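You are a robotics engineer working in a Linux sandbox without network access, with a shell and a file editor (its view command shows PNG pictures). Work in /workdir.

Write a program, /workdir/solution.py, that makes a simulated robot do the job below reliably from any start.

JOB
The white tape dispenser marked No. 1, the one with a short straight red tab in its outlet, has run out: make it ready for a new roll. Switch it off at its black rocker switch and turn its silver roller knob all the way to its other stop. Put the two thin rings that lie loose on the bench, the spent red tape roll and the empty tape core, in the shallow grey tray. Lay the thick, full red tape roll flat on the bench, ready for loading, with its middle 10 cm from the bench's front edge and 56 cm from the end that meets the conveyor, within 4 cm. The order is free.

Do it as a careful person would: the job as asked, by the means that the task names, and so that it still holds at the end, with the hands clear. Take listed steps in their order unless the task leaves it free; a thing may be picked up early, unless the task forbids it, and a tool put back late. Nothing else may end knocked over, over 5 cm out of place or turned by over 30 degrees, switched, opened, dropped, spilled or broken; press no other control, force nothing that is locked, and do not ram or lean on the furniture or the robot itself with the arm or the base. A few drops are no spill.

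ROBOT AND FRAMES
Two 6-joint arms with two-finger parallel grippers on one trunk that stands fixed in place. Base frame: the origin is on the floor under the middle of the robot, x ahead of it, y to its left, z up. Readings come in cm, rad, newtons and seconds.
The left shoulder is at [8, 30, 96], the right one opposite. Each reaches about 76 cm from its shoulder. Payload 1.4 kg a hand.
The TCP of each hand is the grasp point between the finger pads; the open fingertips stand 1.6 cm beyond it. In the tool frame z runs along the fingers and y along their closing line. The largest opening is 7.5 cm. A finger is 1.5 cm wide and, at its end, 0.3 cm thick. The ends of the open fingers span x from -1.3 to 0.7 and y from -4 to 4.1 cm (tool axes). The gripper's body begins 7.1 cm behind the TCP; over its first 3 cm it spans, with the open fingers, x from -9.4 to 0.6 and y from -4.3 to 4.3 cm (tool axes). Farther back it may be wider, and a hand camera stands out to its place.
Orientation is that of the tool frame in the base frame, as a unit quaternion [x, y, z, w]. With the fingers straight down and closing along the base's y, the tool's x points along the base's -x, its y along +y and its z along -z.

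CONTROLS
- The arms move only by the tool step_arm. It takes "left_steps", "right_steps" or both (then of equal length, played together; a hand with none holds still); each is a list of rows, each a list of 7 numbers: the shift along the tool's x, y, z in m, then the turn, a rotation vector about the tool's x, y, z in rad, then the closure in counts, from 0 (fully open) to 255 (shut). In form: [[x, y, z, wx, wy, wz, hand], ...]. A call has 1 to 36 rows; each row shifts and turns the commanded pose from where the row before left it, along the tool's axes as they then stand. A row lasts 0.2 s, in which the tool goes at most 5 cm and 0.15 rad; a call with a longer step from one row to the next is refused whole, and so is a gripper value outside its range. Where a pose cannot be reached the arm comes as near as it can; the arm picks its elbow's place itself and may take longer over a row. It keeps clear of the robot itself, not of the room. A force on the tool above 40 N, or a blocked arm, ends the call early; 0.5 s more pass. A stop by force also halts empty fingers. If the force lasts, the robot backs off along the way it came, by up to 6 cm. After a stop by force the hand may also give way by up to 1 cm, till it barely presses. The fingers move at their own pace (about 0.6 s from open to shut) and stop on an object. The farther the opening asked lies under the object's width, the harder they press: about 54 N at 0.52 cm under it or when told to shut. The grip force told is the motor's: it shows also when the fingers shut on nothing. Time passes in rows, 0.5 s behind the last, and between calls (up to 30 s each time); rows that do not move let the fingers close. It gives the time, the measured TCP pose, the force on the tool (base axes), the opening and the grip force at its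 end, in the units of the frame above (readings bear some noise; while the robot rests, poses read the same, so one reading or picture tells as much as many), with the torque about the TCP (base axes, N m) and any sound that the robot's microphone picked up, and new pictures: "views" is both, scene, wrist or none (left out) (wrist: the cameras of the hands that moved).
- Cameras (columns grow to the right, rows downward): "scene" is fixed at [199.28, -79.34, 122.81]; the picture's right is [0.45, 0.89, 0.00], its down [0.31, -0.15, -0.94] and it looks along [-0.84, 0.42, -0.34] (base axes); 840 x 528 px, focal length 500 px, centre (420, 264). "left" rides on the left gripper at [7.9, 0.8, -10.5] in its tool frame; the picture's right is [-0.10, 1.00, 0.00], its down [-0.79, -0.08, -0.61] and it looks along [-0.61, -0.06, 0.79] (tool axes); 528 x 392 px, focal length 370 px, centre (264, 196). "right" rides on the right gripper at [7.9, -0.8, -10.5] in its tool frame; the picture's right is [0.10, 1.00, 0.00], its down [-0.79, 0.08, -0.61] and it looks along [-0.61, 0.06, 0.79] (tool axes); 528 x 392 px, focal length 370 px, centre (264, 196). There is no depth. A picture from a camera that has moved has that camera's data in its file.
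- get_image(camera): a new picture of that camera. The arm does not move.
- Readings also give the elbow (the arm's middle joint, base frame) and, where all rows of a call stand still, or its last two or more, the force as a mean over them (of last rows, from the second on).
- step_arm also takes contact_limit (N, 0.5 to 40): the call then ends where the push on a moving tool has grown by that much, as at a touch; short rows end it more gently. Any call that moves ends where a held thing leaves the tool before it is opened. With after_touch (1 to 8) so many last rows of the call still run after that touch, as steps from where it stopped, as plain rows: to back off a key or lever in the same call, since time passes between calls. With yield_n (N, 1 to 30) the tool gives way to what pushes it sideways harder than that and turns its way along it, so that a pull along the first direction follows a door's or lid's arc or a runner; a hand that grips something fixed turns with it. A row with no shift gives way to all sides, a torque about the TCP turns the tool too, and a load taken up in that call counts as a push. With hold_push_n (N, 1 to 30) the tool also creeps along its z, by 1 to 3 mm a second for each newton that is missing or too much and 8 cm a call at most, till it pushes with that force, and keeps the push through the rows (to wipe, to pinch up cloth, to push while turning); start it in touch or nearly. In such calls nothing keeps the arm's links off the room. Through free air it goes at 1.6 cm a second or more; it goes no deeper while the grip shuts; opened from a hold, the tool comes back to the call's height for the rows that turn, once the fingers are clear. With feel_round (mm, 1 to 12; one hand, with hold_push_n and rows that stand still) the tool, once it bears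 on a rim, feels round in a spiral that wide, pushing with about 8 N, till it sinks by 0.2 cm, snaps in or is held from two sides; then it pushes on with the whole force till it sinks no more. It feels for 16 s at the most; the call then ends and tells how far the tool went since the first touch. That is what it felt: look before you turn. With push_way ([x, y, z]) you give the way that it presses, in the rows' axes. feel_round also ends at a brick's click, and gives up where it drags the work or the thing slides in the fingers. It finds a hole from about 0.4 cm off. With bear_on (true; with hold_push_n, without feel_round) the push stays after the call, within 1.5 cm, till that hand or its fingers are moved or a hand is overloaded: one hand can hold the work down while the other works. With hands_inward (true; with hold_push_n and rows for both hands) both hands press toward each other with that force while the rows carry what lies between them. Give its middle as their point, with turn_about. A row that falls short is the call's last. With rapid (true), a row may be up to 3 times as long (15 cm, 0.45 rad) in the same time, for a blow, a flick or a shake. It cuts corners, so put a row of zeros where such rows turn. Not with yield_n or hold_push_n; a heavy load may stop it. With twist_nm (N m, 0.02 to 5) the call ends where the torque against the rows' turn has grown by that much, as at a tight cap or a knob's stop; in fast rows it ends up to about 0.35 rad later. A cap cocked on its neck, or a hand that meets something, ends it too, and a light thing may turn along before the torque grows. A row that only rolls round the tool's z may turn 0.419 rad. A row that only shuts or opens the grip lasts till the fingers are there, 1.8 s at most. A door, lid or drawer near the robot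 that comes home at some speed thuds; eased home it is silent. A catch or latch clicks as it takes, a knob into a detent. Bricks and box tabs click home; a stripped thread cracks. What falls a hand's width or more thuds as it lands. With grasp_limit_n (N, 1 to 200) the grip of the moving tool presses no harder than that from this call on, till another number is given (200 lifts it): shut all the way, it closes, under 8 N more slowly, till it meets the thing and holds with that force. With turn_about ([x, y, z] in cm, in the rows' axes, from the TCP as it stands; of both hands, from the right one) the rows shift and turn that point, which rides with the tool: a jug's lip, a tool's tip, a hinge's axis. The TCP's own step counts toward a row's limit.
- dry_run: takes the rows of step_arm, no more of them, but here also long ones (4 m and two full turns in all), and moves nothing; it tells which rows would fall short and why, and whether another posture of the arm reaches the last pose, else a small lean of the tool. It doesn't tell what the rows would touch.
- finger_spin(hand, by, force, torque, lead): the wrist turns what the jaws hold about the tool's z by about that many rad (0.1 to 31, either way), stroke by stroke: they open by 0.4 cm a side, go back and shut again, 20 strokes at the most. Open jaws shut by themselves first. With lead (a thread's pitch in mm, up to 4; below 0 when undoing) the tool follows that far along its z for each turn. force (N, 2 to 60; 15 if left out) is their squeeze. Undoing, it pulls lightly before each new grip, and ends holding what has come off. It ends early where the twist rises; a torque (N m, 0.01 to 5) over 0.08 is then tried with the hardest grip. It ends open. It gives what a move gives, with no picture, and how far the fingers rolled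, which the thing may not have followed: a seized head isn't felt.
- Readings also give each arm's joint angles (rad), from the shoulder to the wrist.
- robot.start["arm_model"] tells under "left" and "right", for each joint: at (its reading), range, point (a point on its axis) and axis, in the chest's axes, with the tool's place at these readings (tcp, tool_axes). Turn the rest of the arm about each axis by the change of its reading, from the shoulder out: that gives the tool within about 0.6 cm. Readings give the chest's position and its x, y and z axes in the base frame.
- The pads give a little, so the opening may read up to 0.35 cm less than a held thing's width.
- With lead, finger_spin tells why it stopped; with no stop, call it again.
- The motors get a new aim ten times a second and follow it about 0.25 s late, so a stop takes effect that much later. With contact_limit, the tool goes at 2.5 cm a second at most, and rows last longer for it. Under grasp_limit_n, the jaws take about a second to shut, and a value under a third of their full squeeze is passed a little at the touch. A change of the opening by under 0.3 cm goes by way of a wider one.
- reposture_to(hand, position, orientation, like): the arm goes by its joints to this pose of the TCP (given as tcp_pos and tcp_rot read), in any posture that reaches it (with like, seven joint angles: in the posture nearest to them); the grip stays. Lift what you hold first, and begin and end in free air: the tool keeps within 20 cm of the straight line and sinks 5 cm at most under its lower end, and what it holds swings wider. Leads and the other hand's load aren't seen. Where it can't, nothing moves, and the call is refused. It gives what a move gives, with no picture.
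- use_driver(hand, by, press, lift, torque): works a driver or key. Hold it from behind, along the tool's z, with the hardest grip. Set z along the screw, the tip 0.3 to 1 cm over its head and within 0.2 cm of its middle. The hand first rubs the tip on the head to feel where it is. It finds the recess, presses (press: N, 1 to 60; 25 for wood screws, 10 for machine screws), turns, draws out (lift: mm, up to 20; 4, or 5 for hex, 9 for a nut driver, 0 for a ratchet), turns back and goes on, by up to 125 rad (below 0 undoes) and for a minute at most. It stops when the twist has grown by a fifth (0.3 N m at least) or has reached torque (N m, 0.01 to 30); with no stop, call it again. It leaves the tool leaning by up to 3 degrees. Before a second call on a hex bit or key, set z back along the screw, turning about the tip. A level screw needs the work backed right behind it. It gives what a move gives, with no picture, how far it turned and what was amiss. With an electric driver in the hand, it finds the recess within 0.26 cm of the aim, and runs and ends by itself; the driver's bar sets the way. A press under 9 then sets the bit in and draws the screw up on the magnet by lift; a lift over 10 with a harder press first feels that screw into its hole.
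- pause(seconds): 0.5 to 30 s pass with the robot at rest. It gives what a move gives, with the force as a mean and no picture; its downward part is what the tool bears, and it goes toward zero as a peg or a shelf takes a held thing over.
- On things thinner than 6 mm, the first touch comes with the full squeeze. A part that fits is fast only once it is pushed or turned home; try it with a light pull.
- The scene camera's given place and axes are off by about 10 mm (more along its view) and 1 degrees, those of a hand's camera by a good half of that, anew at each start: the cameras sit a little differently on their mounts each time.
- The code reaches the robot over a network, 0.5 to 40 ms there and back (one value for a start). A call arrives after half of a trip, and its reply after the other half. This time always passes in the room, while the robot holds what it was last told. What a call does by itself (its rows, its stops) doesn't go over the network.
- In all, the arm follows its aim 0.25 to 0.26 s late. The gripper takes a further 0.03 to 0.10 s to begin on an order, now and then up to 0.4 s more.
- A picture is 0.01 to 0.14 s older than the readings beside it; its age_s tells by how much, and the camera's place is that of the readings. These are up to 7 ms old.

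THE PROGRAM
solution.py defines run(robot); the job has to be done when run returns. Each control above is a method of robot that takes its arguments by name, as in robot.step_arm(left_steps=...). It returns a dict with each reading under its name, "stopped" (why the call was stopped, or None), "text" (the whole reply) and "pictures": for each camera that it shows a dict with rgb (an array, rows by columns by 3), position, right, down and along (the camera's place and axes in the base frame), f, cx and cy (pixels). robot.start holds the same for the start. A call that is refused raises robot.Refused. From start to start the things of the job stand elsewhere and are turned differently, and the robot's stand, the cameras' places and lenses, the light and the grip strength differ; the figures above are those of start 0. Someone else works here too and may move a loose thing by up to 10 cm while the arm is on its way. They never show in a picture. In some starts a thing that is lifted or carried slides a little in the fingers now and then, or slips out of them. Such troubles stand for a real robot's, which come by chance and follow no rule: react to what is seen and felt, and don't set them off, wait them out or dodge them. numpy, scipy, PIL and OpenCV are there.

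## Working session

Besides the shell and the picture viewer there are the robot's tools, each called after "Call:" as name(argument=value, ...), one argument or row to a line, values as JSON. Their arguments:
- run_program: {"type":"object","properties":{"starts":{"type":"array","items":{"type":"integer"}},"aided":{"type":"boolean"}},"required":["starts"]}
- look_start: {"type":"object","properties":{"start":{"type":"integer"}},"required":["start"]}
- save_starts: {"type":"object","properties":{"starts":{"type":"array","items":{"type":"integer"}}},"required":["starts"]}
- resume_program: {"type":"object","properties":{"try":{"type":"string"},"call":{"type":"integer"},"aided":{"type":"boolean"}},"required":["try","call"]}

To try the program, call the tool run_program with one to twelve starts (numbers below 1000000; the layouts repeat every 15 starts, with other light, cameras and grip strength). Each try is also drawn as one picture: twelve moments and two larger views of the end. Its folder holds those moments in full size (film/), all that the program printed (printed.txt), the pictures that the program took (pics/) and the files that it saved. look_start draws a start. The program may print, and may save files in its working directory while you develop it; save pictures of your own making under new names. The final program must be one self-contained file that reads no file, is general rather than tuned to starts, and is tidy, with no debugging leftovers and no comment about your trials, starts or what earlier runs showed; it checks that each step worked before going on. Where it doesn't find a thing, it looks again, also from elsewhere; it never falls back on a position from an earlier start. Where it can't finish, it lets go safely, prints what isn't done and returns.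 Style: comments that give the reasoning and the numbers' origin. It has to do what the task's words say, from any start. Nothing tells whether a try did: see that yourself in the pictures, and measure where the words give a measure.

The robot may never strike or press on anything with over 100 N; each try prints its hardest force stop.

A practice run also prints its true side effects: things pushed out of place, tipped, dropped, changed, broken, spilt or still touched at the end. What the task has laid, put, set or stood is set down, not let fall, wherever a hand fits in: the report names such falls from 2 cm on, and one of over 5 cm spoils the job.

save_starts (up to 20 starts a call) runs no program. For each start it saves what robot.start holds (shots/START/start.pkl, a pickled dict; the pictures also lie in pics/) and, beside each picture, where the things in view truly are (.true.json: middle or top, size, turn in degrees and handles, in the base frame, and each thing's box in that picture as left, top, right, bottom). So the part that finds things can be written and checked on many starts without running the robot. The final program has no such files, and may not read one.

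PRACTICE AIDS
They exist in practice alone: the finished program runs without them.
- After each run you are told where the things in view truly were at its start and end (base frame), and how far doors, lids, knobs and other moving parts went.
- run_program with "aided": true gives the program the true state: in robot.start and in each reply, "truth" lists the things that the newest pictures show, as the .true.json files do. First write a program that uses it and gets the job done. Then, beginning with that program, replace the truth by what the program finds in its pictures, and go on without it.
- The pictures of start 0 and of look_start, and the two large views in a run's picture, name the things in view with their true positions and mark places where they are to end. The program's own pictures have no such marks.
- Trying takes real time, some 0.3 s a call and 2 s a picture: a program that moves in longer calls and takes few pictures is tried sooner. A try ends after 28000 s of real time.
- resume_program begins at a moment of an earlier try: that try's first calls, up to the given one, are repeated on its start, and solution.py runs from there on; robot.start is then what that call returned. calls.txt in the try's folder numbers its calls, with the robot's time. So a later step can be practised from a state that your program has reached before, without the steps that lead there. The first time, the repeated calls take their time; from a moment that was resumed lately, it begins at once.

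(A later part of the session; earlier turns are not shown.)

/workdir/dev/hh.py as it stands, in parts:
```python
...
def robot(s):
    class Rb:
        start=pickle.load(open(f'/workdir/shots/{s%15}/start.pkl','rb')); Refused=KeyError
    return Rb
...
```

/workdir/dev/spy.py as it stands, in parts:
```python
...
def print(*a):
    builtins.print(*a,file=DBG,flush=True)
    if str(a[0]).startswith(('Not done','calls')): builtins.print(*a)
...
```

View /tmp/m_029_213.png

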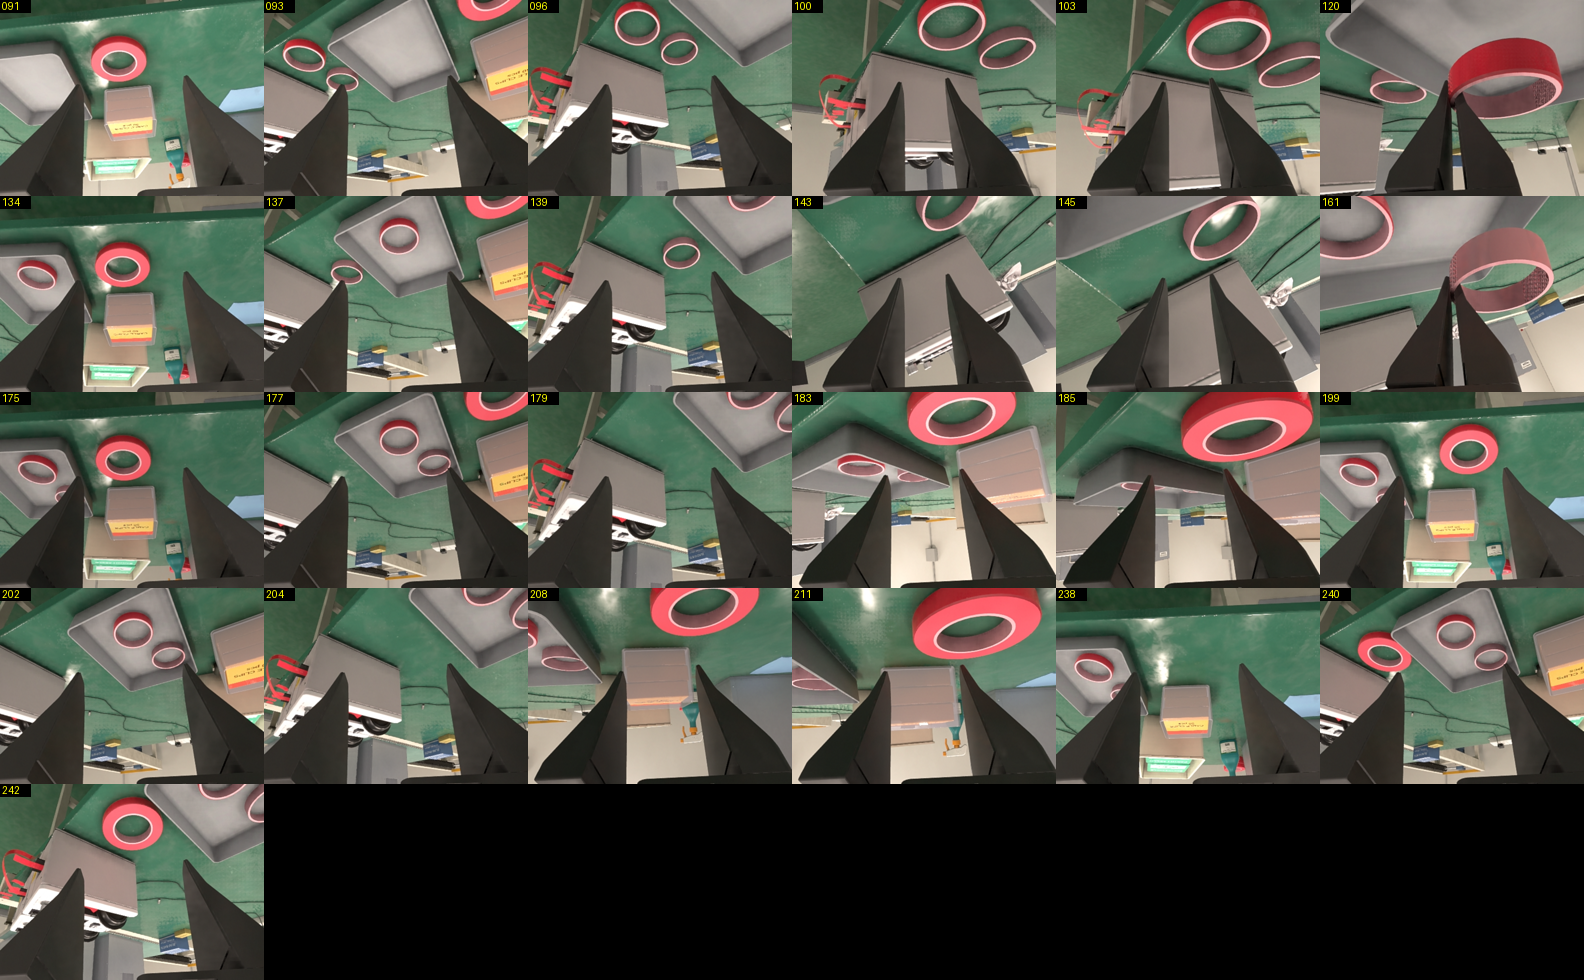

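```bash
cd /workdir && cat > solution.py <<'E'
def run(robot):
    r = robot.get_image(camera="left")
    for t in r.get("truth", []):
        if t["name"] == "tape roll":
            print(t["name"], t["centre"], t.get("tilt"))
    print(r.get("left_tcp_pos"), r.get("left_width"))
E
```

```text
(no output)
```

Call:
resume_program(
  try="029_start213",
  call=160,
  aided=true,
)

```text
start 213: the program ran to its end; ended at 256 s after 1 calls; force stops 0; side effects: none; picture: runs/030_start213/film.png
truly, at the start (base frame, cm): first dispenser roller knob middle [45.8, -25.3, 94.6], turned to 70.0 degrees (shut -70.0, open 70.0); spent tape roll middle [48.7, -9.7, 79.0], turned 32.0 degrees; waste tray middle [60.0, 9.0, 80.5], turned -90.0 degrees; empty tape core middle [60.0, -9.0, 79.0], turned -90.0 degrees; tape roll middle [54.2, 29.5, 79.0], turned -89.0 degrees; bench dispenser corner top [98.0, -12.0, 78.0], turned -90.0 degrees; tape tab middle [41.1, -25.9, 85.9], its own corners [[38.0, -25.3, 85.6], [38.3, -27.3, 85.6], [44.2, -26.5, 86.0], [43.9, -24.5, 86.0]], 100% lying open; short tape strip middle [42.5, -39.9, 78.8], its own corners [[50.5, -37.9, 74.6], [50.7, -39.9, 74.6], [46.0, -40.5, 86.0], [45.8, -38.5, 86.0]], 56% lying open; second dispenser roller knob middle [47.6, -39.3, 94.6], turned to 70.0 degrees (shut -70.0, open 70.0); first tape dispenser middle [53.3, -25.9, 85.7], turned -82.0 degrees; tape scrap middle [45.5, -49.9, 78.0], its own corners [[43.3, -48.5, 78.1], [42.9, -50.2, 78.1], [47.7, -51.3, 78.0], [48.1, -49.5, 78.0]], 100% lying open; second tape dispenser middle [55.1, -39.9, 85.7], turned -82.0 degrees; first dispenser mode switch middle [59.8, -29.3, 93.9], turned to -7.0 degrees (shut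 -7.0, open 7.0); first dispenser reel hub middle [61.5, -23.8, 91.0], turned to 0.0 degrees (shut 0.0, open 360.0); cable clip box middle [71.5, 30.4, 86.4], turned -89.0 degrees; cable clip box middle [71.5, 30.6, 83.2], turned -91.0 degrees
truly, at the end (base frame, cm): first dispenser power switch middle [46.2, -31.0, 93.9], turned to -7.0 degrees (shut -7.0, open 7.0); first dispenser roller knob middle [45.8, -25.3, 94.6], turned to -70.0 degrees (shut -70.0, open 70.0); spent tape roll middle [56.0, 9.0, 79.4], turned 53.0 degrees; waste tray middle [60.2, 8.9, 80.5], turned -90.0 degrees; empty tape core middle [67.4, 13.0, 79.4], turned -75.0 degrees; tape roll middle [51.3, 35.0, 79.0], turned -82.0 degrees; bench dispenser corner top [98.0, -12.0, 78.0], turned -90.0 degrees; cable clip box middle [71.5, 30.4, 80.0], turned -89.0 degrees; cloudy plastic tub middle [71.5, 30.5, 83.5], turned -90.0 degrees; cable clip box middle [71.5, 30.6, 83.2], turned -91.0 degrees; cable clip box middle [71.5, 30.4, 86.4], turned -89.0 degrees; tape tab middle [41.1, -25.9, 85.9], its own corners [[38.0, -25.3, 85.6], [38.3, -27.3, 85.6], [44.2, -26.5, 86.0], [43.9, -24.5, 86.0]], 100% lying open; first dispenser feed key middle [48.7, -30.7, 93.6], slid to -0.0 (shut 0.0, open 0.2); second dispenser roller knob middle [47.6, -39.3, 94.6], turned to 70.0 degrees (shut -70.0, open 70.0); first dispenser tab length key middle [50.6, -30.5, 93.6], slid to -0.0 (shut 0.0, open 0.2); first dispenser short length key middle [52.5, -30.2, 93.6], slid to -0.0 (shut 0.0, open 0.2)
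truly, parts that move: first dispenser roller knob turns from -70 (shut) to 70 (open) degrees: 70 at the start, -70 to 70 on the way, -70 at the end; second dispenser roller knob turns from -70 (shut) to 70 (open) degrees: 70 at the start, 70 to 70 on the way, 70 at the end; first dispenser mode switch turns from -7 (shut) to 7 (open) degrees: -7 at the start, -7 to -7 on the way, -7 at the end; first dispenser reel hub turns from 0 (shut) to 360 (open) degrees: 0 at the start, 0 to 0 on the way, 0 at the end; second dispenser mode switch turns from -7 (shut) to 7 (open) degrees: -7 at the start, -7 to -7 on the way, -7 at the end; second dispenser reel hub turns from 0 (shut) to 360 (open) degrees: 0.1 at the start, 0.1 to 0.1 on the way, 0.1 at the end; first dispenser power switch turns from -7 (shut) to 7 (open) degrees: -7 at the start, -7 to -7 on the way, -7 at the end; first dispenser feed key slides from 0 (shut) to 2 (open) mm: -0 at the start, -0 to -0 on the way, -0 at the end
tape roll [51.3, 35.0, 79.0] 0
None None
```

Call:
resume_program(
  try="029_start213",
  call=156,
  aided=true,
)

```text
start 213: the program ran to its end; ended at 251 s after 1 calls; force stops 0; side effects: none; picture: runs/031_start213/film.png
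truly, at the start (base frame, cm): first dispenser roller knob middle [45.8, -25.3, 94.6], turned to 70.0 degrees (shut -70.0, open 70.0); spent tape roll middle [48.7, -9.7, 79.0], turned 32.0 degrees; waste tray middle [60.0, 9.0, 80.5], turned -90.0 degrees; empty tape core middle [60.0, -9.0, 79.0], turned -90.0 degrees; tape roll middle [54.2, 29.5, 79.0], turned -89.0 degrees; bench dispenser corner top [98.0, -12.0, 78.0], turned -90.0 degrees; tape tab middle [41.1, -25.9, 85.9], its own corners [[38.0, -25.3, 85.6], [38.3, -27.3, 85.6], [44.2, -26.5, 86.0], [43.9, -24.5, 86.0]], 100% lying open; short tape strip middle [42.5, -39.9, 78.8], its own corners [[50.5, -37.9, 74.6], [50.7, -39.9, 74.6], [46.0, -40.5, 86.0], [45.8, -38.5, 86.0]], 56% lying open; second dispenser roller knob middle [47.6, -39.3, 94.6], turned to 70.0 degrees (shut -70.0, open 70.0); first tape dispenser middle [53.3, -25.9, 85.7], turned -82.0 degrees; tape scrap middle [45.5, -49.9, 78.0], its own corners [[43.3, -48.5, 78.1], [42.9, -50.2, 78.1], [47.7, -51.3, 78.0], [48.1, -49.5, 78.0]], 100% lying open; second tape dispenser middle [55.1, -39.9, 85.7], turned -82.0 degrees; first dispenser mode switch middle [59.8, -29.3, 93.9], turned to -7.0 degrees (shut -7.0, open 7.0); first dispenser reel hub middle [61.5, -23.8, 91.0], turned to 0.0 degrees (shut 0.0, open 360.0); cable clip box middle [71.5, 30.4, 86.4], turned -89.0 degrees; cable clip box middle [71.5, 30.6, 83.2], turned -91.0 degrees
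truly, at the end (base frame, cm): first dispenser power switch middle [46.2, -31.0, 93.9], turned to -7.0 degrees (shut -7.0, open 7.0); first dispenser roller knob middle [45.8, -25.3, 94.6], turned to -70.0 degrees (shut -70.0, open 70.0); spent tape roll middle [56.0, 9.0, 79.4], turned 53.0 degrees; waste tray middle [60.2, 8.9, 80.5], turned -90.0 degrees; empty tape core middle [67.4, 13.0, 79.4], turned -75.0 degrees; tape roll middle [51.3, 35.0, 79.0], turned -82.0 degrees; bench dispenser corner top [98.0, -12.0, 78.0], turned -90.0 degrees; cable clip box middle [71.5, 30.6, 83.2], turned -91.0 degrees; cloudy plastic tub middle [71.5, 30.5, 83.5], turned -90.0 degrees; cable clip box middle [71.5, 30.4, 86.4], turned -89.0 degrees; cable clip box middle [71.5, 30.4, 80.0], turned -89.0 degrees; tape tab middle [41.1, -25.9, 85.9], its own corners [[38.0, -25.3, 85.6], [38.3, -27.3, 85.6], [44.2, -26.5, 86.0], [43.9, -24.5, 86.0]], 100% lying open; first dispenser feed key middle [48.7, -30.7, 93.6], slid to -0.0 (shut 0.0, open 0.2); second dispenser roller knob middle [47.6, -39.3, 94.6], turned to 70.0 degrees (shut -70.0, open 70.0); first dispenser tab length key middle [50.6, -30.5, 93.6], slid to -0.0 (shut 0.0, open 0.2); first dispenser short length key middle [52.5, -30.2, 93.6], slid to -0.0 (shut 0.0, open 0.2)
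truly, parts that move: first dispenser roller knob turns from -70 (shut) to 70 (open) degrees: 70 at the start, -70 to 70 on the way, -70 at the end; second dispenser roller knob turns from -70 (shut) to 70 (open) degrees: 70 at the start, 70 to 70 on the way, 70 at the end; first dispenser mode switch turns from -7 (shut) to 7 (open) degrees: -7 at the start, -7 to -7 on the way, -7 at the end; first dispenser reel hub turns from 0 (shut) to 360 (open) degrees: 0 at the start, 0 to 0 on the way, 0 at the end; second dispenser mode switch turns from -7 (shut) to 7 (open) degrees: -7 at the start, -7 to -7 on the way, -7 at the end; second dispenser reel hub turns from 0 (shut) to 360 (open) degrees: 0.1 at the start, 0.1 to 0.1 on the way, 0.1 at the end; first dispenser power switch turns from -7 (shut) to 7 (open) degrees: -7 at the start, -7 to -7 on the way, -7 at the end; first dispenser feed key slides from 0 (shut) to 2 (open) mm: -0 at the start, -0 to -0 on the way, -0 at the end
tape roll [51.3, 35.0, 79.0] 0
None None
```

Call:
resume_program(
  try="029_start213",
  call=157,
  aided=true,
)

```text
start 213: the program ran to its end; ended at 252 s after 1 calls; force stops 0; side effects: none; picture: runs/032_start213/film.png
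truly, at the start (base frame, cm): first dispenser roller knob middle [45.8, -25.3, 94.6], turned to 70.0 degrees (shut -70.0, open 70.0); spent tape roll middle [48.7, -9.7, 79.0], turned 32.0 degrees; waste tray middle [60.0, 9.0, 80.5], turned -90.0 degrees; empty tape core middle [60.0, -9.0, 79.0], turned -90.0 degrees; tape roll middle [54.2, 29.5, 79.0], turned -89.0 degrees; bench dispenser corner top [98.0, -12.0, 78.0], turned -90.0 degrees; tape tab middle [41.1, -25.9, 85.9], its own corners [[38.0, -25.3, 85.6], [38.3, -27.3, 85.6], [44.2, -26.5, 86.0], [43.9, -24.5, 86.0]], 100% lying open; short tape strip middle [42.5, -39.9, 78.8], its own corners [[50.5, -37.9, 74.6], [50.7, -39.9, 74.6], [46.0, -40.5, 86.0], [45.8, -38.5, 86.0]], 56% lying open; second dispenser roller knob middle [47.6, -39.3, 94.6], turned to 70.0 degrees (shut -70.0, open 70.0); first tape dispenser middle [53.3, -25.9, 85.7], turned -82.0 degrees; tape scrap middle [45.5, -49.9, 78.0], its own corners [[43.3, -48.5, 78.1], [42.9, -50.2, 78.1], [47.7, -51.3, 78.0], [48.1, -49.5, 78.0]], 100% lying open; second tape dispenser middle [55.1, -39.9, 85.7], turned -82.0 degrees; first dispenser mode switch middle [59.8, -29.3, 93.9], turned to -7.0 degrees (shut -7.0, open 7.0); first dispenser reel hub middle [61.5, -23.8, 91.0], turned to 0.0 degrees (shut 0.0, open 360.0); cable clip box middle [71.5, 30.4, 86.4], turned -89.0 degrees; cable clip box middle [71.5, 30.6, 83.2], turned -91.0 degrees
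truly, at the end (base frame, cm): first dispenser power switch middle [46.2, -31.0, 93.9], turned to -7.0 degrees (shut -7.0, open 7.0); first dispenser roller knob middle [45.8, -25.3, 94.6], turned to -70.0 degrees (shut -70.0, open 70.0); spent tape roll middle [56.0, 9.0, 79.4], turned 53.0 degrees; waste tray middle [60.2, 8.9, 80.5], turned -90.0 degrees; empty tape core middle [67.4, 13.0, 79.4], turned -75.0 degrees; tape roll middle [51.3, 35.0, 79.0], turned -82.0 degrees; bench dispenser corner top [98.0, -12.0, 78.0], turned -90.0 degrees; cable clip box middle [71.5, 30.4, 80.0], turned -89.0 degrees; cloudy plastic tub middle [71.5, 30.5, 83.5], turned -90.0 degrees; cable clip box middle [71.5, 30.6, 83.2], turned -91.0 degrees; cable clip box middle [71.5, 30.4, 86.4], turned -89.0 degrees; tape tab middle [41.1, -25.9, 85.9], its own corners [[38.0, -25.3, 85.6], [38.3, -27.3, 85.6], [44.2, -26.5, 86.0], [43.9, -24.5, 86.0]], 100% lying open; first dispenser feed key middle [48.7, -30.7, 93.6], slid to -0.0 (shut 0.0, open 0.2); second dispenser roller knob middle [47.6, -39.3, 94.6], turned to 70.0 degrees (shut -70.0, open 70.0); first dispenser tab length key middle [50.6, -30.5, 93.6], slid to -0.0 (shut 0.0, open 0.2); first dispenser short length key middle [52.5, -30.2, 93.6], slid to -0.0 (shut 0.0, open 0.2)
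truly, parts that move: first dispenser roller knob turns from -70 (shut) to 70 (open) degrees: 70 at the start, -70 to 70 on the way, -70 at the end; second dispenser roller knob turns from -70 (shut) to 70 (open) degrees: 70 at the start, 70 to 70 on the way, 70 at the end; first dispenser mode switch turns from -7 (shut) to 7 (open) degrees: -7 at the start, -7 to -7 on the way, -7 at the end; first dispenser reel hub turns from 0 (shut) to 360 (open) degrees: 0 at the start, 0 to 0 on the way, 0 at the end; first dispenser power switch turns from -7 (shut) to 7 (open) degrees: -7 at the start, -7 to -7 on the way, -7 at the end; first dispenser feed key slides from 0 (shut) to 2 (open) mm: -0 at the start, -0 to -0 on the way, -0 at the end; first dispenser tab length key slides from 0 (shut) to 2 (open) mm: -0 at the start, -0 to -0 on the way, -0 at the end; first dispenser short length key slides from 0 (shut) to 2 (open) mm: -0 at the start, -0 to -0 on the way, -0 at the end
tape roll [51.3, 35.0, 79.0] 0
None None
```

```bash
cd /workdir && cp final_3a00.py solution.py && md5sum solution.py && python -m py_compile solution.py && grep -n -E "open\(|pickle|truth|DBG|imwrite|\.save\(" solution.py; sed -n 1,22p solution.py
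```

```text
3a0023a70d99488b4b8875a581970e1e  solution.py
"""Make tape dispenser No. 1 ready for a new roll.

The right hand finds the dispenser by its short tab, presses its rocker to "O", turns its knob to
the other stop and measures the bench's corner. The left hand then puts the two thin rings in the
tray and lays the full roll at its place. All things are found in the hand cameras' pictures, and
each step is checked by a new look; after any trouble the hand backs off and looks again.

Lengths are in cm and angles in rad, in the base frame unless it is said otherwise.
"""
import collections
import contextlib
import copy
import itertools

import cv2
import numpy as np
from scipy import ndimage
from scipy.optimize import least_squares
from scipy.spatial.transform import Rotation

UP = np.array([0.0, 0.0, 1.0])
FINGERS_DOWN = np.diag([-1.0, 1.0, -1.0])
```

Call:
run_program(
  starts=[303,304,305,306,307,308,309,310,311,312],
)

```text
start 303: the program ran to its end; ended at 298 s after 185 calls; force stops 0; side effects: none; picture: runs/033_start303/film.png
truly, at the start (base frame, cm): first dispenser power switch middle [46.2, -31.1, 93.9], turned to 7.0 degrees (shut -7.0, open 7.0); first dispenser roller knob middle [45.8, -25.3, 94.6], turned to 70.0 degrees (shut -70.0, open 70.0); spent tape roll middle [48.7, -9.7, 79.0], turned 32.0 degrees; waste tray middle [60.0, 9.0, 80.5], turned -90.0 degrees; empty tape core middle [60.0, -9.0, 79.0], turned -90.0 degrees; tape roll middle [54.2, 29.5, 79.0], turned -89.0 degrees; tape tab middle [41.1, -25.9, 85.9], its own corners [[38.0, -25.3, 85.6], [38.3, -27.3, 85.6], [44.2, -26.5, 86.0], [43.9, -24.5, 86.0]], 100% lying open; short tape strip middle [42.5, -39.9, 78.8], its own corners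 [[50.5, -37.9, 74.6], [50.7, -39.9, 74.6], [46.0, -40.5, 86.0], [45.8, -38.5, 86.0]], 56% lying open; second dispenser roller knob middle [47.6, -39.3, 94.6], turned to 70.0 degrees (shut -70.0, open 70.0); first tape dispenser middle [53.3, -25.9, 85.7], turned -82.0 degrees; second dispenser power switch middle [48.0, -45.1, 93.9], turned to 7.0 degrees (shut -7.0, open 7.0); tape scrap middle [45.5, -49.9, 78.0], its own corners [[43.3, -48.5, 78.1], [42.9, -50.2, 78.1], [47.7, -51.3, 78.0], [48.1, -49.5, 78.0]], 100% lying open; second tape dispenser middle [55.1, -39.9, 85.7], turned -82.0 degrees; first dispenser reel hub middle [61.5, -23.8, 91.0], turned to 0.0 degrees (shut 0.0, open 360.0); cable clip box middle [71.5, 30.4, 86.4], turned -89.0 degrees; cable clip box middle [71.5, 30.6, 83.2], turned -91.0 degrees
truly, at the end (base frame, cm): first dispenser power switch middle [46.2, -31.1, 93.9], turned to -7.0 degrees (shut -7.0, open 7.0); first dispenser roller knob middle [45.8, -25.3, 94.6], turned to -70.0 degrees (shut -70.0, open 70.0); spent tape roll middle [55.4, 8.6, 79.4], turned 50.0 degrees; waste tray middle [59.9, 8.9, 80.5], turned -90.0 degrees; empty tape core middle [67.4, 12.7, 79.4], turned -84.0 degrees; tape roll middle [54.0, -9.4, 79.0], turned -85.0 degrees; tape tab middle [41.1, -25.9, 85.9], its own corners [[38.0, -25.3, 85.6], [38.3, -27.3, 85.6], [44.2, -26.5, 86.0], [43.9, -24.5, 86.0]], 100% lying open; first dispenser feed key middle [48.7, -30.7, 93.6], slid to -0.0 (shut 0.0, open 0.2); second dispenser roller knob middle [47.6, -39.3, 94.6], turned to 70.0 degrees (shut -70.0, open 70.0); first dispenser tab length key middle [50.6, -30.5, 93.6], slid to -0.0 (shut 0.0, open 0.2); first dispenser short length key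 middle [52.5, -30.2, 93.6], slid to -0.0 (shut 0.0, open 0.2); second dispenser power switch middle [48.0, -45.1, 93.9], turned to 7.0 degrees (shut -7.0, open 7.0); first dispenser long length key middle [54.4, -30.0, 93.6], slid to -0.0 (shut 0.0, open 0.2); short tape strip middle [42.5, -39.9, 78.8], its own corners [[50.5, -37.9, 74.6], [50.7, -39.9, 74.6], [46.0, -40.5, 86.0], [45.8, -38.5, 86.0]], 56% lying open; first tape dispenser middle [53.3, -25.9, 85.7], turned -82.0 degrees; first dispenser mode switch middle [59.8, -29.2, 93.9], turned to -7.0 degrees (shut -7.0, open 7.0)
truly, parts that move: first dispenser power switch turns from -7 (shut) to 7 (open) degrees: 7 at the start, -7 to 7 on the way, -7 at the end; first dispenser roller knob turns from -70 (shut) to 70 (open) degrees: 70 at the start, -70 to 70 on the way, -70 at the end; second dispenser roller knob turns from -70 (shut) to 70 (open) degrees: 70 at the start, 70 to 70 on the way, 70 at the end; second dispenser power switch turns from -7 (shut) to 7 (open) degrees: 7 at the start, 7 to 7 on the way, 7 at the end; first dispenser reel hub turns from 0 (shut) to 360 (open) degrees: 0 at the start, 0 to 0 on the way, 0 at the end; first dispenser feed key slides from 0 (shut) to 2 (open) mm: -0 at the start, -0 to -0 on the way, -0 at the end; first dispenser tab length key slides from 0 (shut) to 2 (open) mm: -0 at the start, -0 to -0 on the way, -0 at the end; first dispenser short length key slides from 0 (shut) to 2 (open) mm: -0 at the start, -0 to -0 on the way, -0 at the end

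start 304: the program ran to its end; ended at 304 s after 187 calls; force stops 0; side effects: none; picture: runs/033_start304/film.png
truly, at the start (base frame, cm): first dispenser power switch middle [51.2, -31.1, 93.9], turned to 7.0 degrees (shut -7.0, open 7.0); first dispenser roller knob middle [50.8, -25.3, 94.6], turned to 70.0 degrees (shut -70.0, open 70.0); spent tape roll middle [54.5, -9.0, 79.0], turned -90.0 degrees; waste tray middle [65.0, 9.0, 80.5], turned -90.0 degrees; empty tape core middle [65.0, -9.0, 79.0], turned -90.0 degrees; tape roll middle [59.6, 27.6, 79.0], turned 177.0 degrees; bench dispenser corner top [103.0, -12.0, 78.0], turned -90.0 degrees; tape tab middle [46.1, -25.9, 85.9], its own corners [[43.0, -25.3, 85.6], [43.3, -27.3, 85.6], [49.2, -26.5, 86.0], [48.9, -24.5, 86.0]], 100% lying open; second dispenser roller knob middle [52.6, -39.3, 94.6], turned to 70.0 degrees (shut -70.0, open 70.0); second dispenser power switch middle [53.0, -45.1, 93.9], turned to 7.0 degrees (shut -7.0, open 7.0); first tape dispenser middle [58.3, -25.9, 85.7], turned -82.0 degrees; tape scrap middle [50.5, -49.9, 78.0], its own corners [[48.3, -48.5, 78.1], [47.9, -50.2, 78.1], [52.7, -51.3, 78.0], [53.1, -49.5, 78.0]], 100% lying open; second tape dispenser middle [60.1, -39.9, 85.7], turned -82.0 degrees; first dispenser mode switch middle [64.8, -29.3, 93.9], turned to -7.0 degrees (shut -7.0, open 7.0); cable clip box middle [76.5, 30.4, 86.4], turned -89.0 degrees; first dispenser reel hub middle [66.5, -23.8, 91.0], turned to 0.0 degrees (shut 0.0, open 360.0)
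truly, at the end (base frame, cm): first dispenser power switch middle [51.2, -31.1, 93.9], turned to -7.0 degrees (shut -7.0, open 7.0); first dispenser roller knob middle [50.8, -25.3, 94.6], turned to -70.0 degrees (shut -70.0, open 70.0); spent tape roll middle [64.7, 12.8, 79.4], turned -79.0 degrees; waste tray middle [65.6, 8.2, 80.5], turned -88.0 degrees; empty tape core middle [60.9, 5.1, 79.4], turned -57.0 degrees; tape roll middle [58.6, -8.4, 79.0], turned 160.0 degrees; bench dispenser corner top [103.0, -12.0, 78.0], turned -90.0 degrees; tape tab middle [46.1, -25.9, 85.9], its own corners [[43.0, -25.3, 85.6], [43.3, -27.3, 85.6], [49.2, -26.5, 86.0], [48.9, -24.5, 86.0]], 100% lying open; first dispenser feed key middle [53.7, -30.7, 93.6], slid to -0.0 (shut 0.0, open 0.2); second dispenser roller knob middle [52.6, -39.3, 94.6], turned to 70.0 degrees (shut -70.0, open 70.0); first dispenser tab length key middle [55.6, -30.5, 93.6], slid to -0.0 (shut 0.0, open 0.2); second dispenser power switch middle [53.0, -45.1, 93.9], turned to 7.0 degrees (shut -7.0, open 7.0); first dispenser short length key middle [57.5, -30.2, 93.6], slid to -0.0 (shut 0.0, open 0.2); short tape strip middle [47.5, -39.9, 78.8], its own corners [[55.5, -37.9, 74.6], [55.7, -39.9, 74.6], [51.0, -40.5, 86.0], [50.8, -38.5, 86.0]], 56% lying open; first dispenser long length key middle [59.4, -30.0, 93.6], slid to -0.0 (shut 0.0, open 0.2); first tape dispenser middle [58.3, -25.9, 85.7], turned -82.0 degrees
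truly, parts that move: first dispenser power switch turns from -7 (shut) to 7 (open) degrees: 7 at the start, -7 to 7 on the way, -7 at the end; first dispenser roller knob turns from -70 (shut) to 70 (open) degrees: 70 at the start, -70 to 70 on the way, -70 at the end; second dispenser roller knob turns from -70 (shut) to 70 (open) degrees: 70 at the start, 70 to 70 on the way, 70 at the end; second dispenser power switch turns from -7 (shut) to 7 (open) degrees: 7 at the start, 7 to 7 on the way, 7 at the end; first dispenser mode switch turns from -7 (shut) to 7 (open) degrees: -7 at the start, -7 to -7 on the way, -7 at the end; first dispenser reel hub turns from 0 (shut) to 360 (open) degrees: 0 at the start, 0 to 0 on the way, 0 at the end; first dispenser feed key slides from 0 (shut) to 2 (open) mm: -0 at the start, -0 to -0 on the way, -0 at the end; first dispenser tab length key slides from 0 (shut) to 2 (open) mm: -0 at the start, -0 to -0 on the way, -0 at the end

start 305: the program ran to its end; ended at 300 s after 186 calls; force stops 0; side effects: none; picture: runs/033_start305/film.png
truly, at the start (base frame, cm): first dispenser power switch middle [51.2, -26.1, 93.9], turned to 7.0 degrees (shut -7.0, open 7.0); first dispenser roller knob middle [50.8, -20.3, 94.6], turned to 70.0 degrees (shut -70.0, open 70.0); spent tape roll middle [53.0, -3.4, 79.0], turned 73.0 degrees; waste tray middle [65.0, 14.0, 80.5], turned -90.0 degrees; empty tape core middle [65.0, -4.0, 79.0], turned -90.0 degrees; tape roll middle [55.6, 33.9, 79.0], turned 88.0 degrees; tape tab middle [46.1, -20.9, 85.9], its own corners [[43.0, -20.3, 85.6], [43.3, -22.3, 85.6], [49.2, -21.5, 86.0], [48.9, -19.5, 86.0]], 100% lying open; short tape strip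 middle [47.5, -34.9, 78.8], its own corners [[55.5, -32.9, 74.6], [55.7, -34.9, 74.6], [51.0, -35.5, 86.0], [50.8, -33.5, 86.0]], 56% lying open; second dispenser roller knob middle [52.6, -34.3, 94.6], turned to 70.0 degrees (shut -70.0, open 70.0); second dispenser power switch middle [53.0, -40.1, 93.9], turned to 7.0 degrees (shut -7.0, open 7.0); first tape dispenser middle [58.3, -20.9, 85.7], turned -82.0 degrees; tape scrap middle [50.1, -49.6, 78.0], its own corners [[48.4, -49.1, 78.0], [48.9, -51.0, 78.0], [51.9, -50.1, 78.0], [51.3, -48.2, 78.0]], 100% lying open; second tape dispenser middle [60.1, -34.9, 85.7], turned -82.0 degrees; tape scrap middle [50.2, -52.1, 77.8], its own corners [[48.8, -51.7, 77.0], [48.8, -53.7, 77.3], [52.4, -52.4, 78.0], [51.7, -50.5, 78.0]], 100% lying open; first dispenser mode switch middle [64.8, -24.3, 93.9], turned to -7.0 degrees (shut -7.0, open 7.0); cable clip box middle [76.5, 35.4, 86.4], turned -89.0 degrees
truly, at the end (base frame, cm): first dispenser power switch middle [51.2, -26.0, 93.9], turned to -7.0 degrees (shut -7.0, open 7.0); first dispenser roller knob middle [50.8, -20.3, 94.6], turned to -69.9 degrees (shut -70.0, open 70.0); spent tape roll middle [59.6, 10.5, 79.4], turned 107.0 degrees; waste tray middle [65.0, 13.8, 80.5], turned -90.0 degrees; empty tape core middle [69.7, 14.0, 79.4], turned -55.0 degrees; tape roll middle [59.2, -3.7, 79.0], turned 84.0 degrees; bench dispenser corner top [103.0, -7.0, 78.0], turned -90.0 degrees; second dispenser roller knob middle [52.6, -34.3, 94.6], turned to 70.0 degrees (shut -70.0, open 70.0); tape tab middle [46.1, -20.9, 85.9], its own corners [[43.0, -20.3, 85.6], [43.3, -22.3, 85.6], [49.2, -21.5, 86.0], [48.9, -19.5, 86.0]], 100% lying open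; first dispenser feed key middle [53.7, -25.7, 93.6], slid to -0.0 (shut 0.0, open 0.2); second dispenser power switch middle [53.0, -40.1, 93.9], turned to 7.0 degrees (shut -7.0, open 7.0); first dispenser tab length key middle [55.6, -25.5, 93.6], slid to -0.0 (shut 0.0, open 0.2); first dispenser short length key middle [57.5, -25.2, 93.6], slid to -0.0 (shut 0.0, open 0.2); short tape strip middle [47.5, -34.9, 78.8], its own corners [[55.5, -32.9, 74.6], [55.7, -34.9, 74.6], [51.0, -35.5, 86.0], [50.8, -33.5, 86.0]], 56% lying open; second dispenser tab length key middle [57.4, -39.5, 93.6], slid to -0.0 (shut 0.0, open 0.2); first dispenser long length key middle [59.4, -25.0, 93.6], slid to -0.0 (shut 0.0, open 0.2)
truly, parts that move: first dispenser power switch turns from -7 (shut) to 7 (open) degrees: 7 at the start, -7 to 7 on the way, -7 at the end; first dispenser roller knob turns from -70 (shut) to 70 (open) degrees: 70 at the start, -70 to 70 on the way, -69.9 at the end; second dispenser roller knob turns from -70 (shut) to 70 (open) degrees: 70 at the start, 70 to 70 on the way, 70 at the end; second dispenser power switch turns from -7 (shut) to 7 (open) degrees: 7 at the start, 7 to 7 on the way, 7 at the end; first dispenser mode switch turns from -7 (shut) to 7 (open) degrees: -7 at the start, -7 to -7 on the way, -7 at the end; first dispenser feed key slides from 0 (shut) to 2 (open) mm: -0 at the start, -0 to -0 on the way, -0 at the end; first dispenser tab length key slides from 0 (shut) to 2 (open) mm: -0 at the start, -0 to -0 on the way, -0 at the end; second dispenser feed key slides from 0 (shut) to 2 (open) mm: -0 at the start, -0 to -0 on the way, -0 at the end

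start 306: the program ran to its end; ended at 302 s after 185 calls; force stops 0; side effects: none; picture: runs/033_start306/film.png
truly, at the start (base frame, cm): first dispenser power switch middle [51.2, -26.1, 93.9], turned to 7.0 degrees (shut -7.0, open 7.0); first dispenser roller knob middle [50.8, -20.3, 94.6], turned to 70.0 degrees (shut -70.0, open 70.0); spent tape roll middle [54.5, -4.0, 79.0], turned -90.0 degrees; waste tray middle [65.0, 14.0, 80.5], turned -90.0 degrees; empty tape core middle [65.0, -4.0, 79.0], turned -90.0 degrees; tape roll middle [54.6, 33.6, 79.0], turned 173.0 degrees; bench dispenser corner top [103.0, -7.0, 78.0], turned -90.0 degrees; short tape strip middle [47.5, -34.9, 78.8], its own corners [[55.5, -32.9, 74.6], [55.7, -34.9, 74.6], [51.0, -35.5, 86.0], [50.8, -33.5, 86.0]], 56% lying open; second dispenser roller knob middle [52.6, -34.3, 94.6], turned to 70.0 degrees (shut -70.0, open 70.0); second dispenser power switch middle [53.0, -40.1, 93.9], turned to 7.0 degrees (shut -7.0, open 7.0); first tape dispenser middle [58.3, -20.9, 85.7], turned -82.0 degrees; tape scrap middle [50.1, -49.6, 78.0], its own corners [[48.4, -49.1, 78.0], [48.9, -51.0, 78.0], [51.9, -50.1, 78.0], [51.3, -48.2, 78.0]], 100% lying open; second tape dispenser middle [60.1, -34.9, 85.7], turned -82.0 degrees; first dispenser mode switch middle [64.8, -24.3, 93.9], turned to -7.0 degrees (shut -7.0, open 7.0); cable clip box middle [76.5, 35.4, 86.4], turned -89.0 degrees; second dispenser mode switch middle [66.6, -38.3, 93.9], turned to -7.0 degrees (shut -7.0, open 7.0)
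truly, at the end (base frame, cm): first dispenser power switch middle [51.2, -26.0, 93.9], turned to -7.0 degrees (shut -7.0, open 7.0); first dispenser roller knob middle [50.8, -20.3, 94.6], turned to -69.9 degrees (shut -70.0, open 70.0); spent tape roll middle [62.6, 17.6, 79.4], turned -99.0 degrees; waste tray middle [65.5, 14.0, 80.5], turned -90.0 degrees; empty tape core middle [72.3, 17.2, 79.4], turned -64.0 degrees; tape roll middle [58.9, -3.2, 79.0], turned 143.0 degrees; bench dispenser corner top [103.0, -7.0, 78.0], turned -90.0 degrees; second dispenser roller knob middle [52.6, -34.3, 94.6], turned to 70.0 degrees (shut -70.0, open 70.0); tape tab middle [46.1, -20.9, 85.9], its own corners [[43.0, -20.3, 85.6], [43.3, -22.3, 85.6], [49.2, -21.5, 86.0], [48.9, -19.5, 86.0]], 100% lying open; first dispenser feed key middle [53.7, -25.7, 93.6], slid to -0.0 (shut 0.0, open 0.2); second dispenser power switch middle [53.0, -40.1, 93.9], turned to 7.0 degrees (shut -7.0, open 7.0); first dispenser tab length key middle [55.6, -25.5, 93.6], slid to -0.0 (shut 0.0, open 0.2); second dispenser feed key middle [55.5, -39.7, 93.6], slid to -0.0 (shut 0.0, open 0.2); first dispenser short length key middle [57.5, -25.2, 93.6], slid to -0.0 (shut 0.0, open 0.2); short tape strip middle [47.5, -34.9, 78.8], its own corners [[55.5, -32.9, 74.6], [55.7, -34.9, 74.6], [51.0, -35.5, 86.0], [50.8, -33.5, 86.0]], 56% lying open; second dispenser tab length key middle [57.4, -39.5, 93.6], slid to -0.0 (shut 0.0, open 0.2)
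truly, parts that move: first dispenser power switch turns from -7 (shut) to 7 (open) degrees: 7 at the start, -7 to 7 on the way, -7 at the end; first dispenser roller knob turns from -70 (shut) to 70 (open) degrees: 70 at the start, -70 to 70 on the way, -69.9 at the end; second dispenser roller knob turns from -70 (shut) to 70 (open) degrees: 70 at the start, 70 to 70 on the way, 70 at the end; second dispenser power switch turns from -7 (shut) to 7 (open) degrees: 7 at the start, 7 to 7 on the way, 7 at the end; first dispenser mode switch turns from -7 (shut) to 7 (open) degrees: -7 at the start, -7 to -7 on the way, -7 at the end; second dispenser mode switch turns from -7 (shut) to 7 (open) degrees: -7 at the start, -7 to -7 on the way, -7 at the end; first dispenser feed key slides from 0 (shut) to 2 (open) mm: -0 at the start, -0 to -0 on the way, -0 at the end; first dispenser tab length key slides from 0 (shut) to 2 (open) mm: -0 at the start, -0 to -0 on the way, -0 at the end

start 307: the program ran to its end; ended at 299 s after 186 calls; force stops 0; side effects: none; picture: runs/033_start307/film.png
truly, at the start (base frame, cm): first dispenser roller knob middle [50.8, -25.3, 94.6], turned to 70.0 degrees (shut -70.0, open 70.0); spent tape roll middle [53.0, -9.1, 79.0], turned -10.0 degrees; waste tray middle [65.0, 9.0, 80.5], turned -90.0 degrees; empty tape core middle [65.0, -9.0, 79.0], turned -90.0 degrees; tape roll middle [56.7, 31.2, 79.0], turned -175.0 degrees; bench dispenser corner top [103.0, -12.0, 78.0], turned -90.0 degrees; tape scrap middle [49.1, -60.6, 78.0], its own corners [[47.2, -59.7, 78.3], [47.1, -61.3, 78.2], [51.1, -61.4, 78.0], [51.2, -59.8, 78.0]], 100% lying open; tape scrap middle [50.1, -54.6, 78.0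], its own corners [[48.4, -54.1, 78.0], [48.9, -56.0, 78.0], [51.9, -55.1, 78.0], [51.3, -53.2, 78.0]], 100% lying open; tape scrap middle [50.2, -57.1, 77.8], its own corners [[48.8, -56.7, 77.0], [48.8, -58.7, 77.3], [52.4, -57.4, 78.0], [51.7, -55.5, 78.0]], 100% lying open; tape scrap middle [49.9, -63.3, 77.9], its own corners [[48.8, -62.3, 77.6], [48.8, -63.9, 77.4], [51.1, -64.2, 78.0], [51.3, -62.7, 78.0]], 100% lying open; tape scrap middle [50.5, -49.9, 78.0], its own corners [[48.3, -48.5, 78.1], [47.9, -50.2, 78.1], [52.7, -51.3, 78.0], [53.1, -49.5, 78.0]], 100% lying open; second dispenser roller knob middle [52.6, -39.3, 94.6], turned to 70.0 degrees (shut -70.0, open 70.0); tape scrap middle [57.5, -59.2, 78.0], its own corners [[55.7, -58.9, 78.2], [56.3, -60.6, 78.2], [59.4, -59.4, 78.0], [58.7, -57.7, 78.0]], 100% lying open; tape scrap middle [60.7, -57.3, 78.1], its own corners [[57.3, -55.3, 78.0], [56.7, -57.4, 78.0], [64.1, -59.3, 78.0], [64.6, -57.2, 78.0]], 100% lying open; second tape dispenser middle [60.1, -39.9, 85.7], turned -82.0 degrees; cable clip box middle [76.5, 30.4, 86.4], turned -89.0 degrees
truly, at the end (base frame, cm): first dispenser power switch middle [51.2, -31.0, 93.9], turned to -7.0 degrees (shut -7.0, open 7.0); first dispenser roller knob middle [50.8, -25.3, 94.6], turned to -70.0 degrees (shut -70.0, open 70.0); spent tape roll middle [61.0, 9.9, 79.4], turned 34.0 degrees; waste tray middle [64.8, 8.5, 80.5], turned -89.0 degrees; empty tape core middle [72.4, 13.6, 79.4], turned -70.0 degrees; tape roll middle [60.1, -10.1, 79.0], turned 139.0 degrees; bench dispenser corner top [103.0, -12.0, 78.0], turned -90.0 degrees; tape tab middle [46.1, -25.9, 85.9], its own corners [[43.0, -25.3, 85.6], [43.3, -27.3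, 85.6], [49.2, -26.5, 86.0], [48.9, -24.5, 86.0]], 100% lying open; first dispenser feed key middle [53.7, -30.7, 93.6], slid to -0.0 (shut 0.0, open 0.2); second dispenser roller knob middle [52.6, -39.3, 94.6], turned to 70.0 degrees (shut -70.0, open 70.0); first dispenser tab length key middle [55.6, -30.5, 93.6], slid to -0.0 (shut 0.0, open 0.2); first dispenser short length key middle [57.5, -30.2, 93.6], slid to -0.0 (shut 0.0, open 0.2); short tape strip middle [47.5, -39.9, 78.8], its own corners [[55.5, -37.9, 74.6], [55.7, -39.9, 74.6], [51.0, -40.5, 86.0], [50.8, -38.5, 86.0]], 56% lying open; first dispenser long length key middle [59.3, -30.0, 93.6], slid to -0.0 (shut 0.0, open 0.2); first tape dispenser middle [58.3, -25.9, 85.7], turned -82.0 degrees; first dispenser mode switch middle [64.8, -29.2, 93.9], turned to -7.0 degrees (shut -7.0, open 7.0)
truly, parts that move: first dispenser roller knob turns from -70 (shut) to 70 (open) degrees: 70 at the start, -70 to 70 on the way, -70 at the end; second dispenser roller knob turns from -70 (shut) to 70 (open) degrees: 70 at the start, 70 to 70 on the way, 70 at the end; first dispenser mode switch turns from -7 (shut) to 7 (open) degrees: -7 at the start, -7 to -7 on the way, -7 at the end; first dispenser reel hub turns from 0 (shut) to 360 (open) degrees: 0 at the start, 0 to 0 on the way, 0 at the end; second dispenser mode switch turns from -7 (shut) to 7 (open) degrees: -7 at the start, -7 to -7 on the way, -7 at the end; first dispenser power switch turns from -7 (shut) to 7 (open) degrees: 7 at the start, -7 to 7 on the way, -7 at the end; first dispenser feed key slides from 0 (shut) to 2 (open) mm: -0 at the start, -0 to -0 on the way, -0 at the end; first dispenser tab length key slides from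 0 (shut) to 2 (open) mm: -0 at the start, -0 to -0 on the way, -0 at the end

start 308: the program ran to its end; ended at 295 s after 185 calls; force stops 0; side effects: none; picture: runs/033_start308/film.png
truly, at the start (base frame, cm): first dispenser roller knob middle [55.8, -15.3, 94.6], turned to 70.0 degrees (shut -70.0, open 70.0); spent tape roll middle [58.7, 1.7, 79.0], turned -77.0 degrees; waste tray middle [72.9, 18.6, 80.5], turned 92.0 degrees; empty tape core middle [70.0, 1.0, 79.0], turned -90.0 degrees; tape roll middle [63.0, 37.0, 79.0], turned -90.0 degrees; bench dispenser corner top [108.0, -2.0, 78.0], turned -90.0 degrees; short tape strip middle [52.5, -29.9, 78.8], its own corners [[60.5, -27.9, 74.6], [60.7, -29.9, 74.6], [56.0, -30.5, 86.0], [55.8, -28.5, 86.0]], 56% lying open; second dispenser roller knob middle [57.6, -29.3, 94.6], turned to 70.0 degrees (shut -70.0, open 70.0); tape scrap middle [55.5, -39.9, 78.0], its own corners [[53.3, -38.5, 78.1], [52.9, -40.2, 78.1], [57.7, -41.3, 78.0], [58.1, -39.5, 78.0]], 100% lying open; tape scrap middle [55.1, -44.6, 78.0], its own corners [[53.4, -44.1, 78.0], [53.9, -46.0, 78.0], [56.9, -45.1, 78.0], [56.3, -43.2, 78.0]], 100% lying open; tape scrap middle [55.2, -47.1, 77.8], its own corners [[53.8, -46.7, 77.0], [53.8, -48.7, 77.3], [57.4, -47.4, 78.0], [56.7, -45.5, 78.0]], 100% lying open; second tape dispenser middle [65.1, -29.9, 85.7], turned -82.0 degrees; tape scrap middle [54.1, -50.6, 78.0], its own corners [[52.2, -49.7, 78.3], [52.1, -51.3, 78.2], [56.1, -51.4, 78.0], [56.2, -49.8, 78.0]], 100% lying open; first tape dispenser middle [63.3, -15.9, 85.7], turned -82.0 degrees; second dispenser mode switch middle [71.6, -33.3, 93.9], turned to -7.0 degrees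 (shut -7.0, open 7.0); first dispenser mode switch middle [69.8, -19.3, 93.9], turned to -7.0 degrees (shut -7.0, open 7.0)
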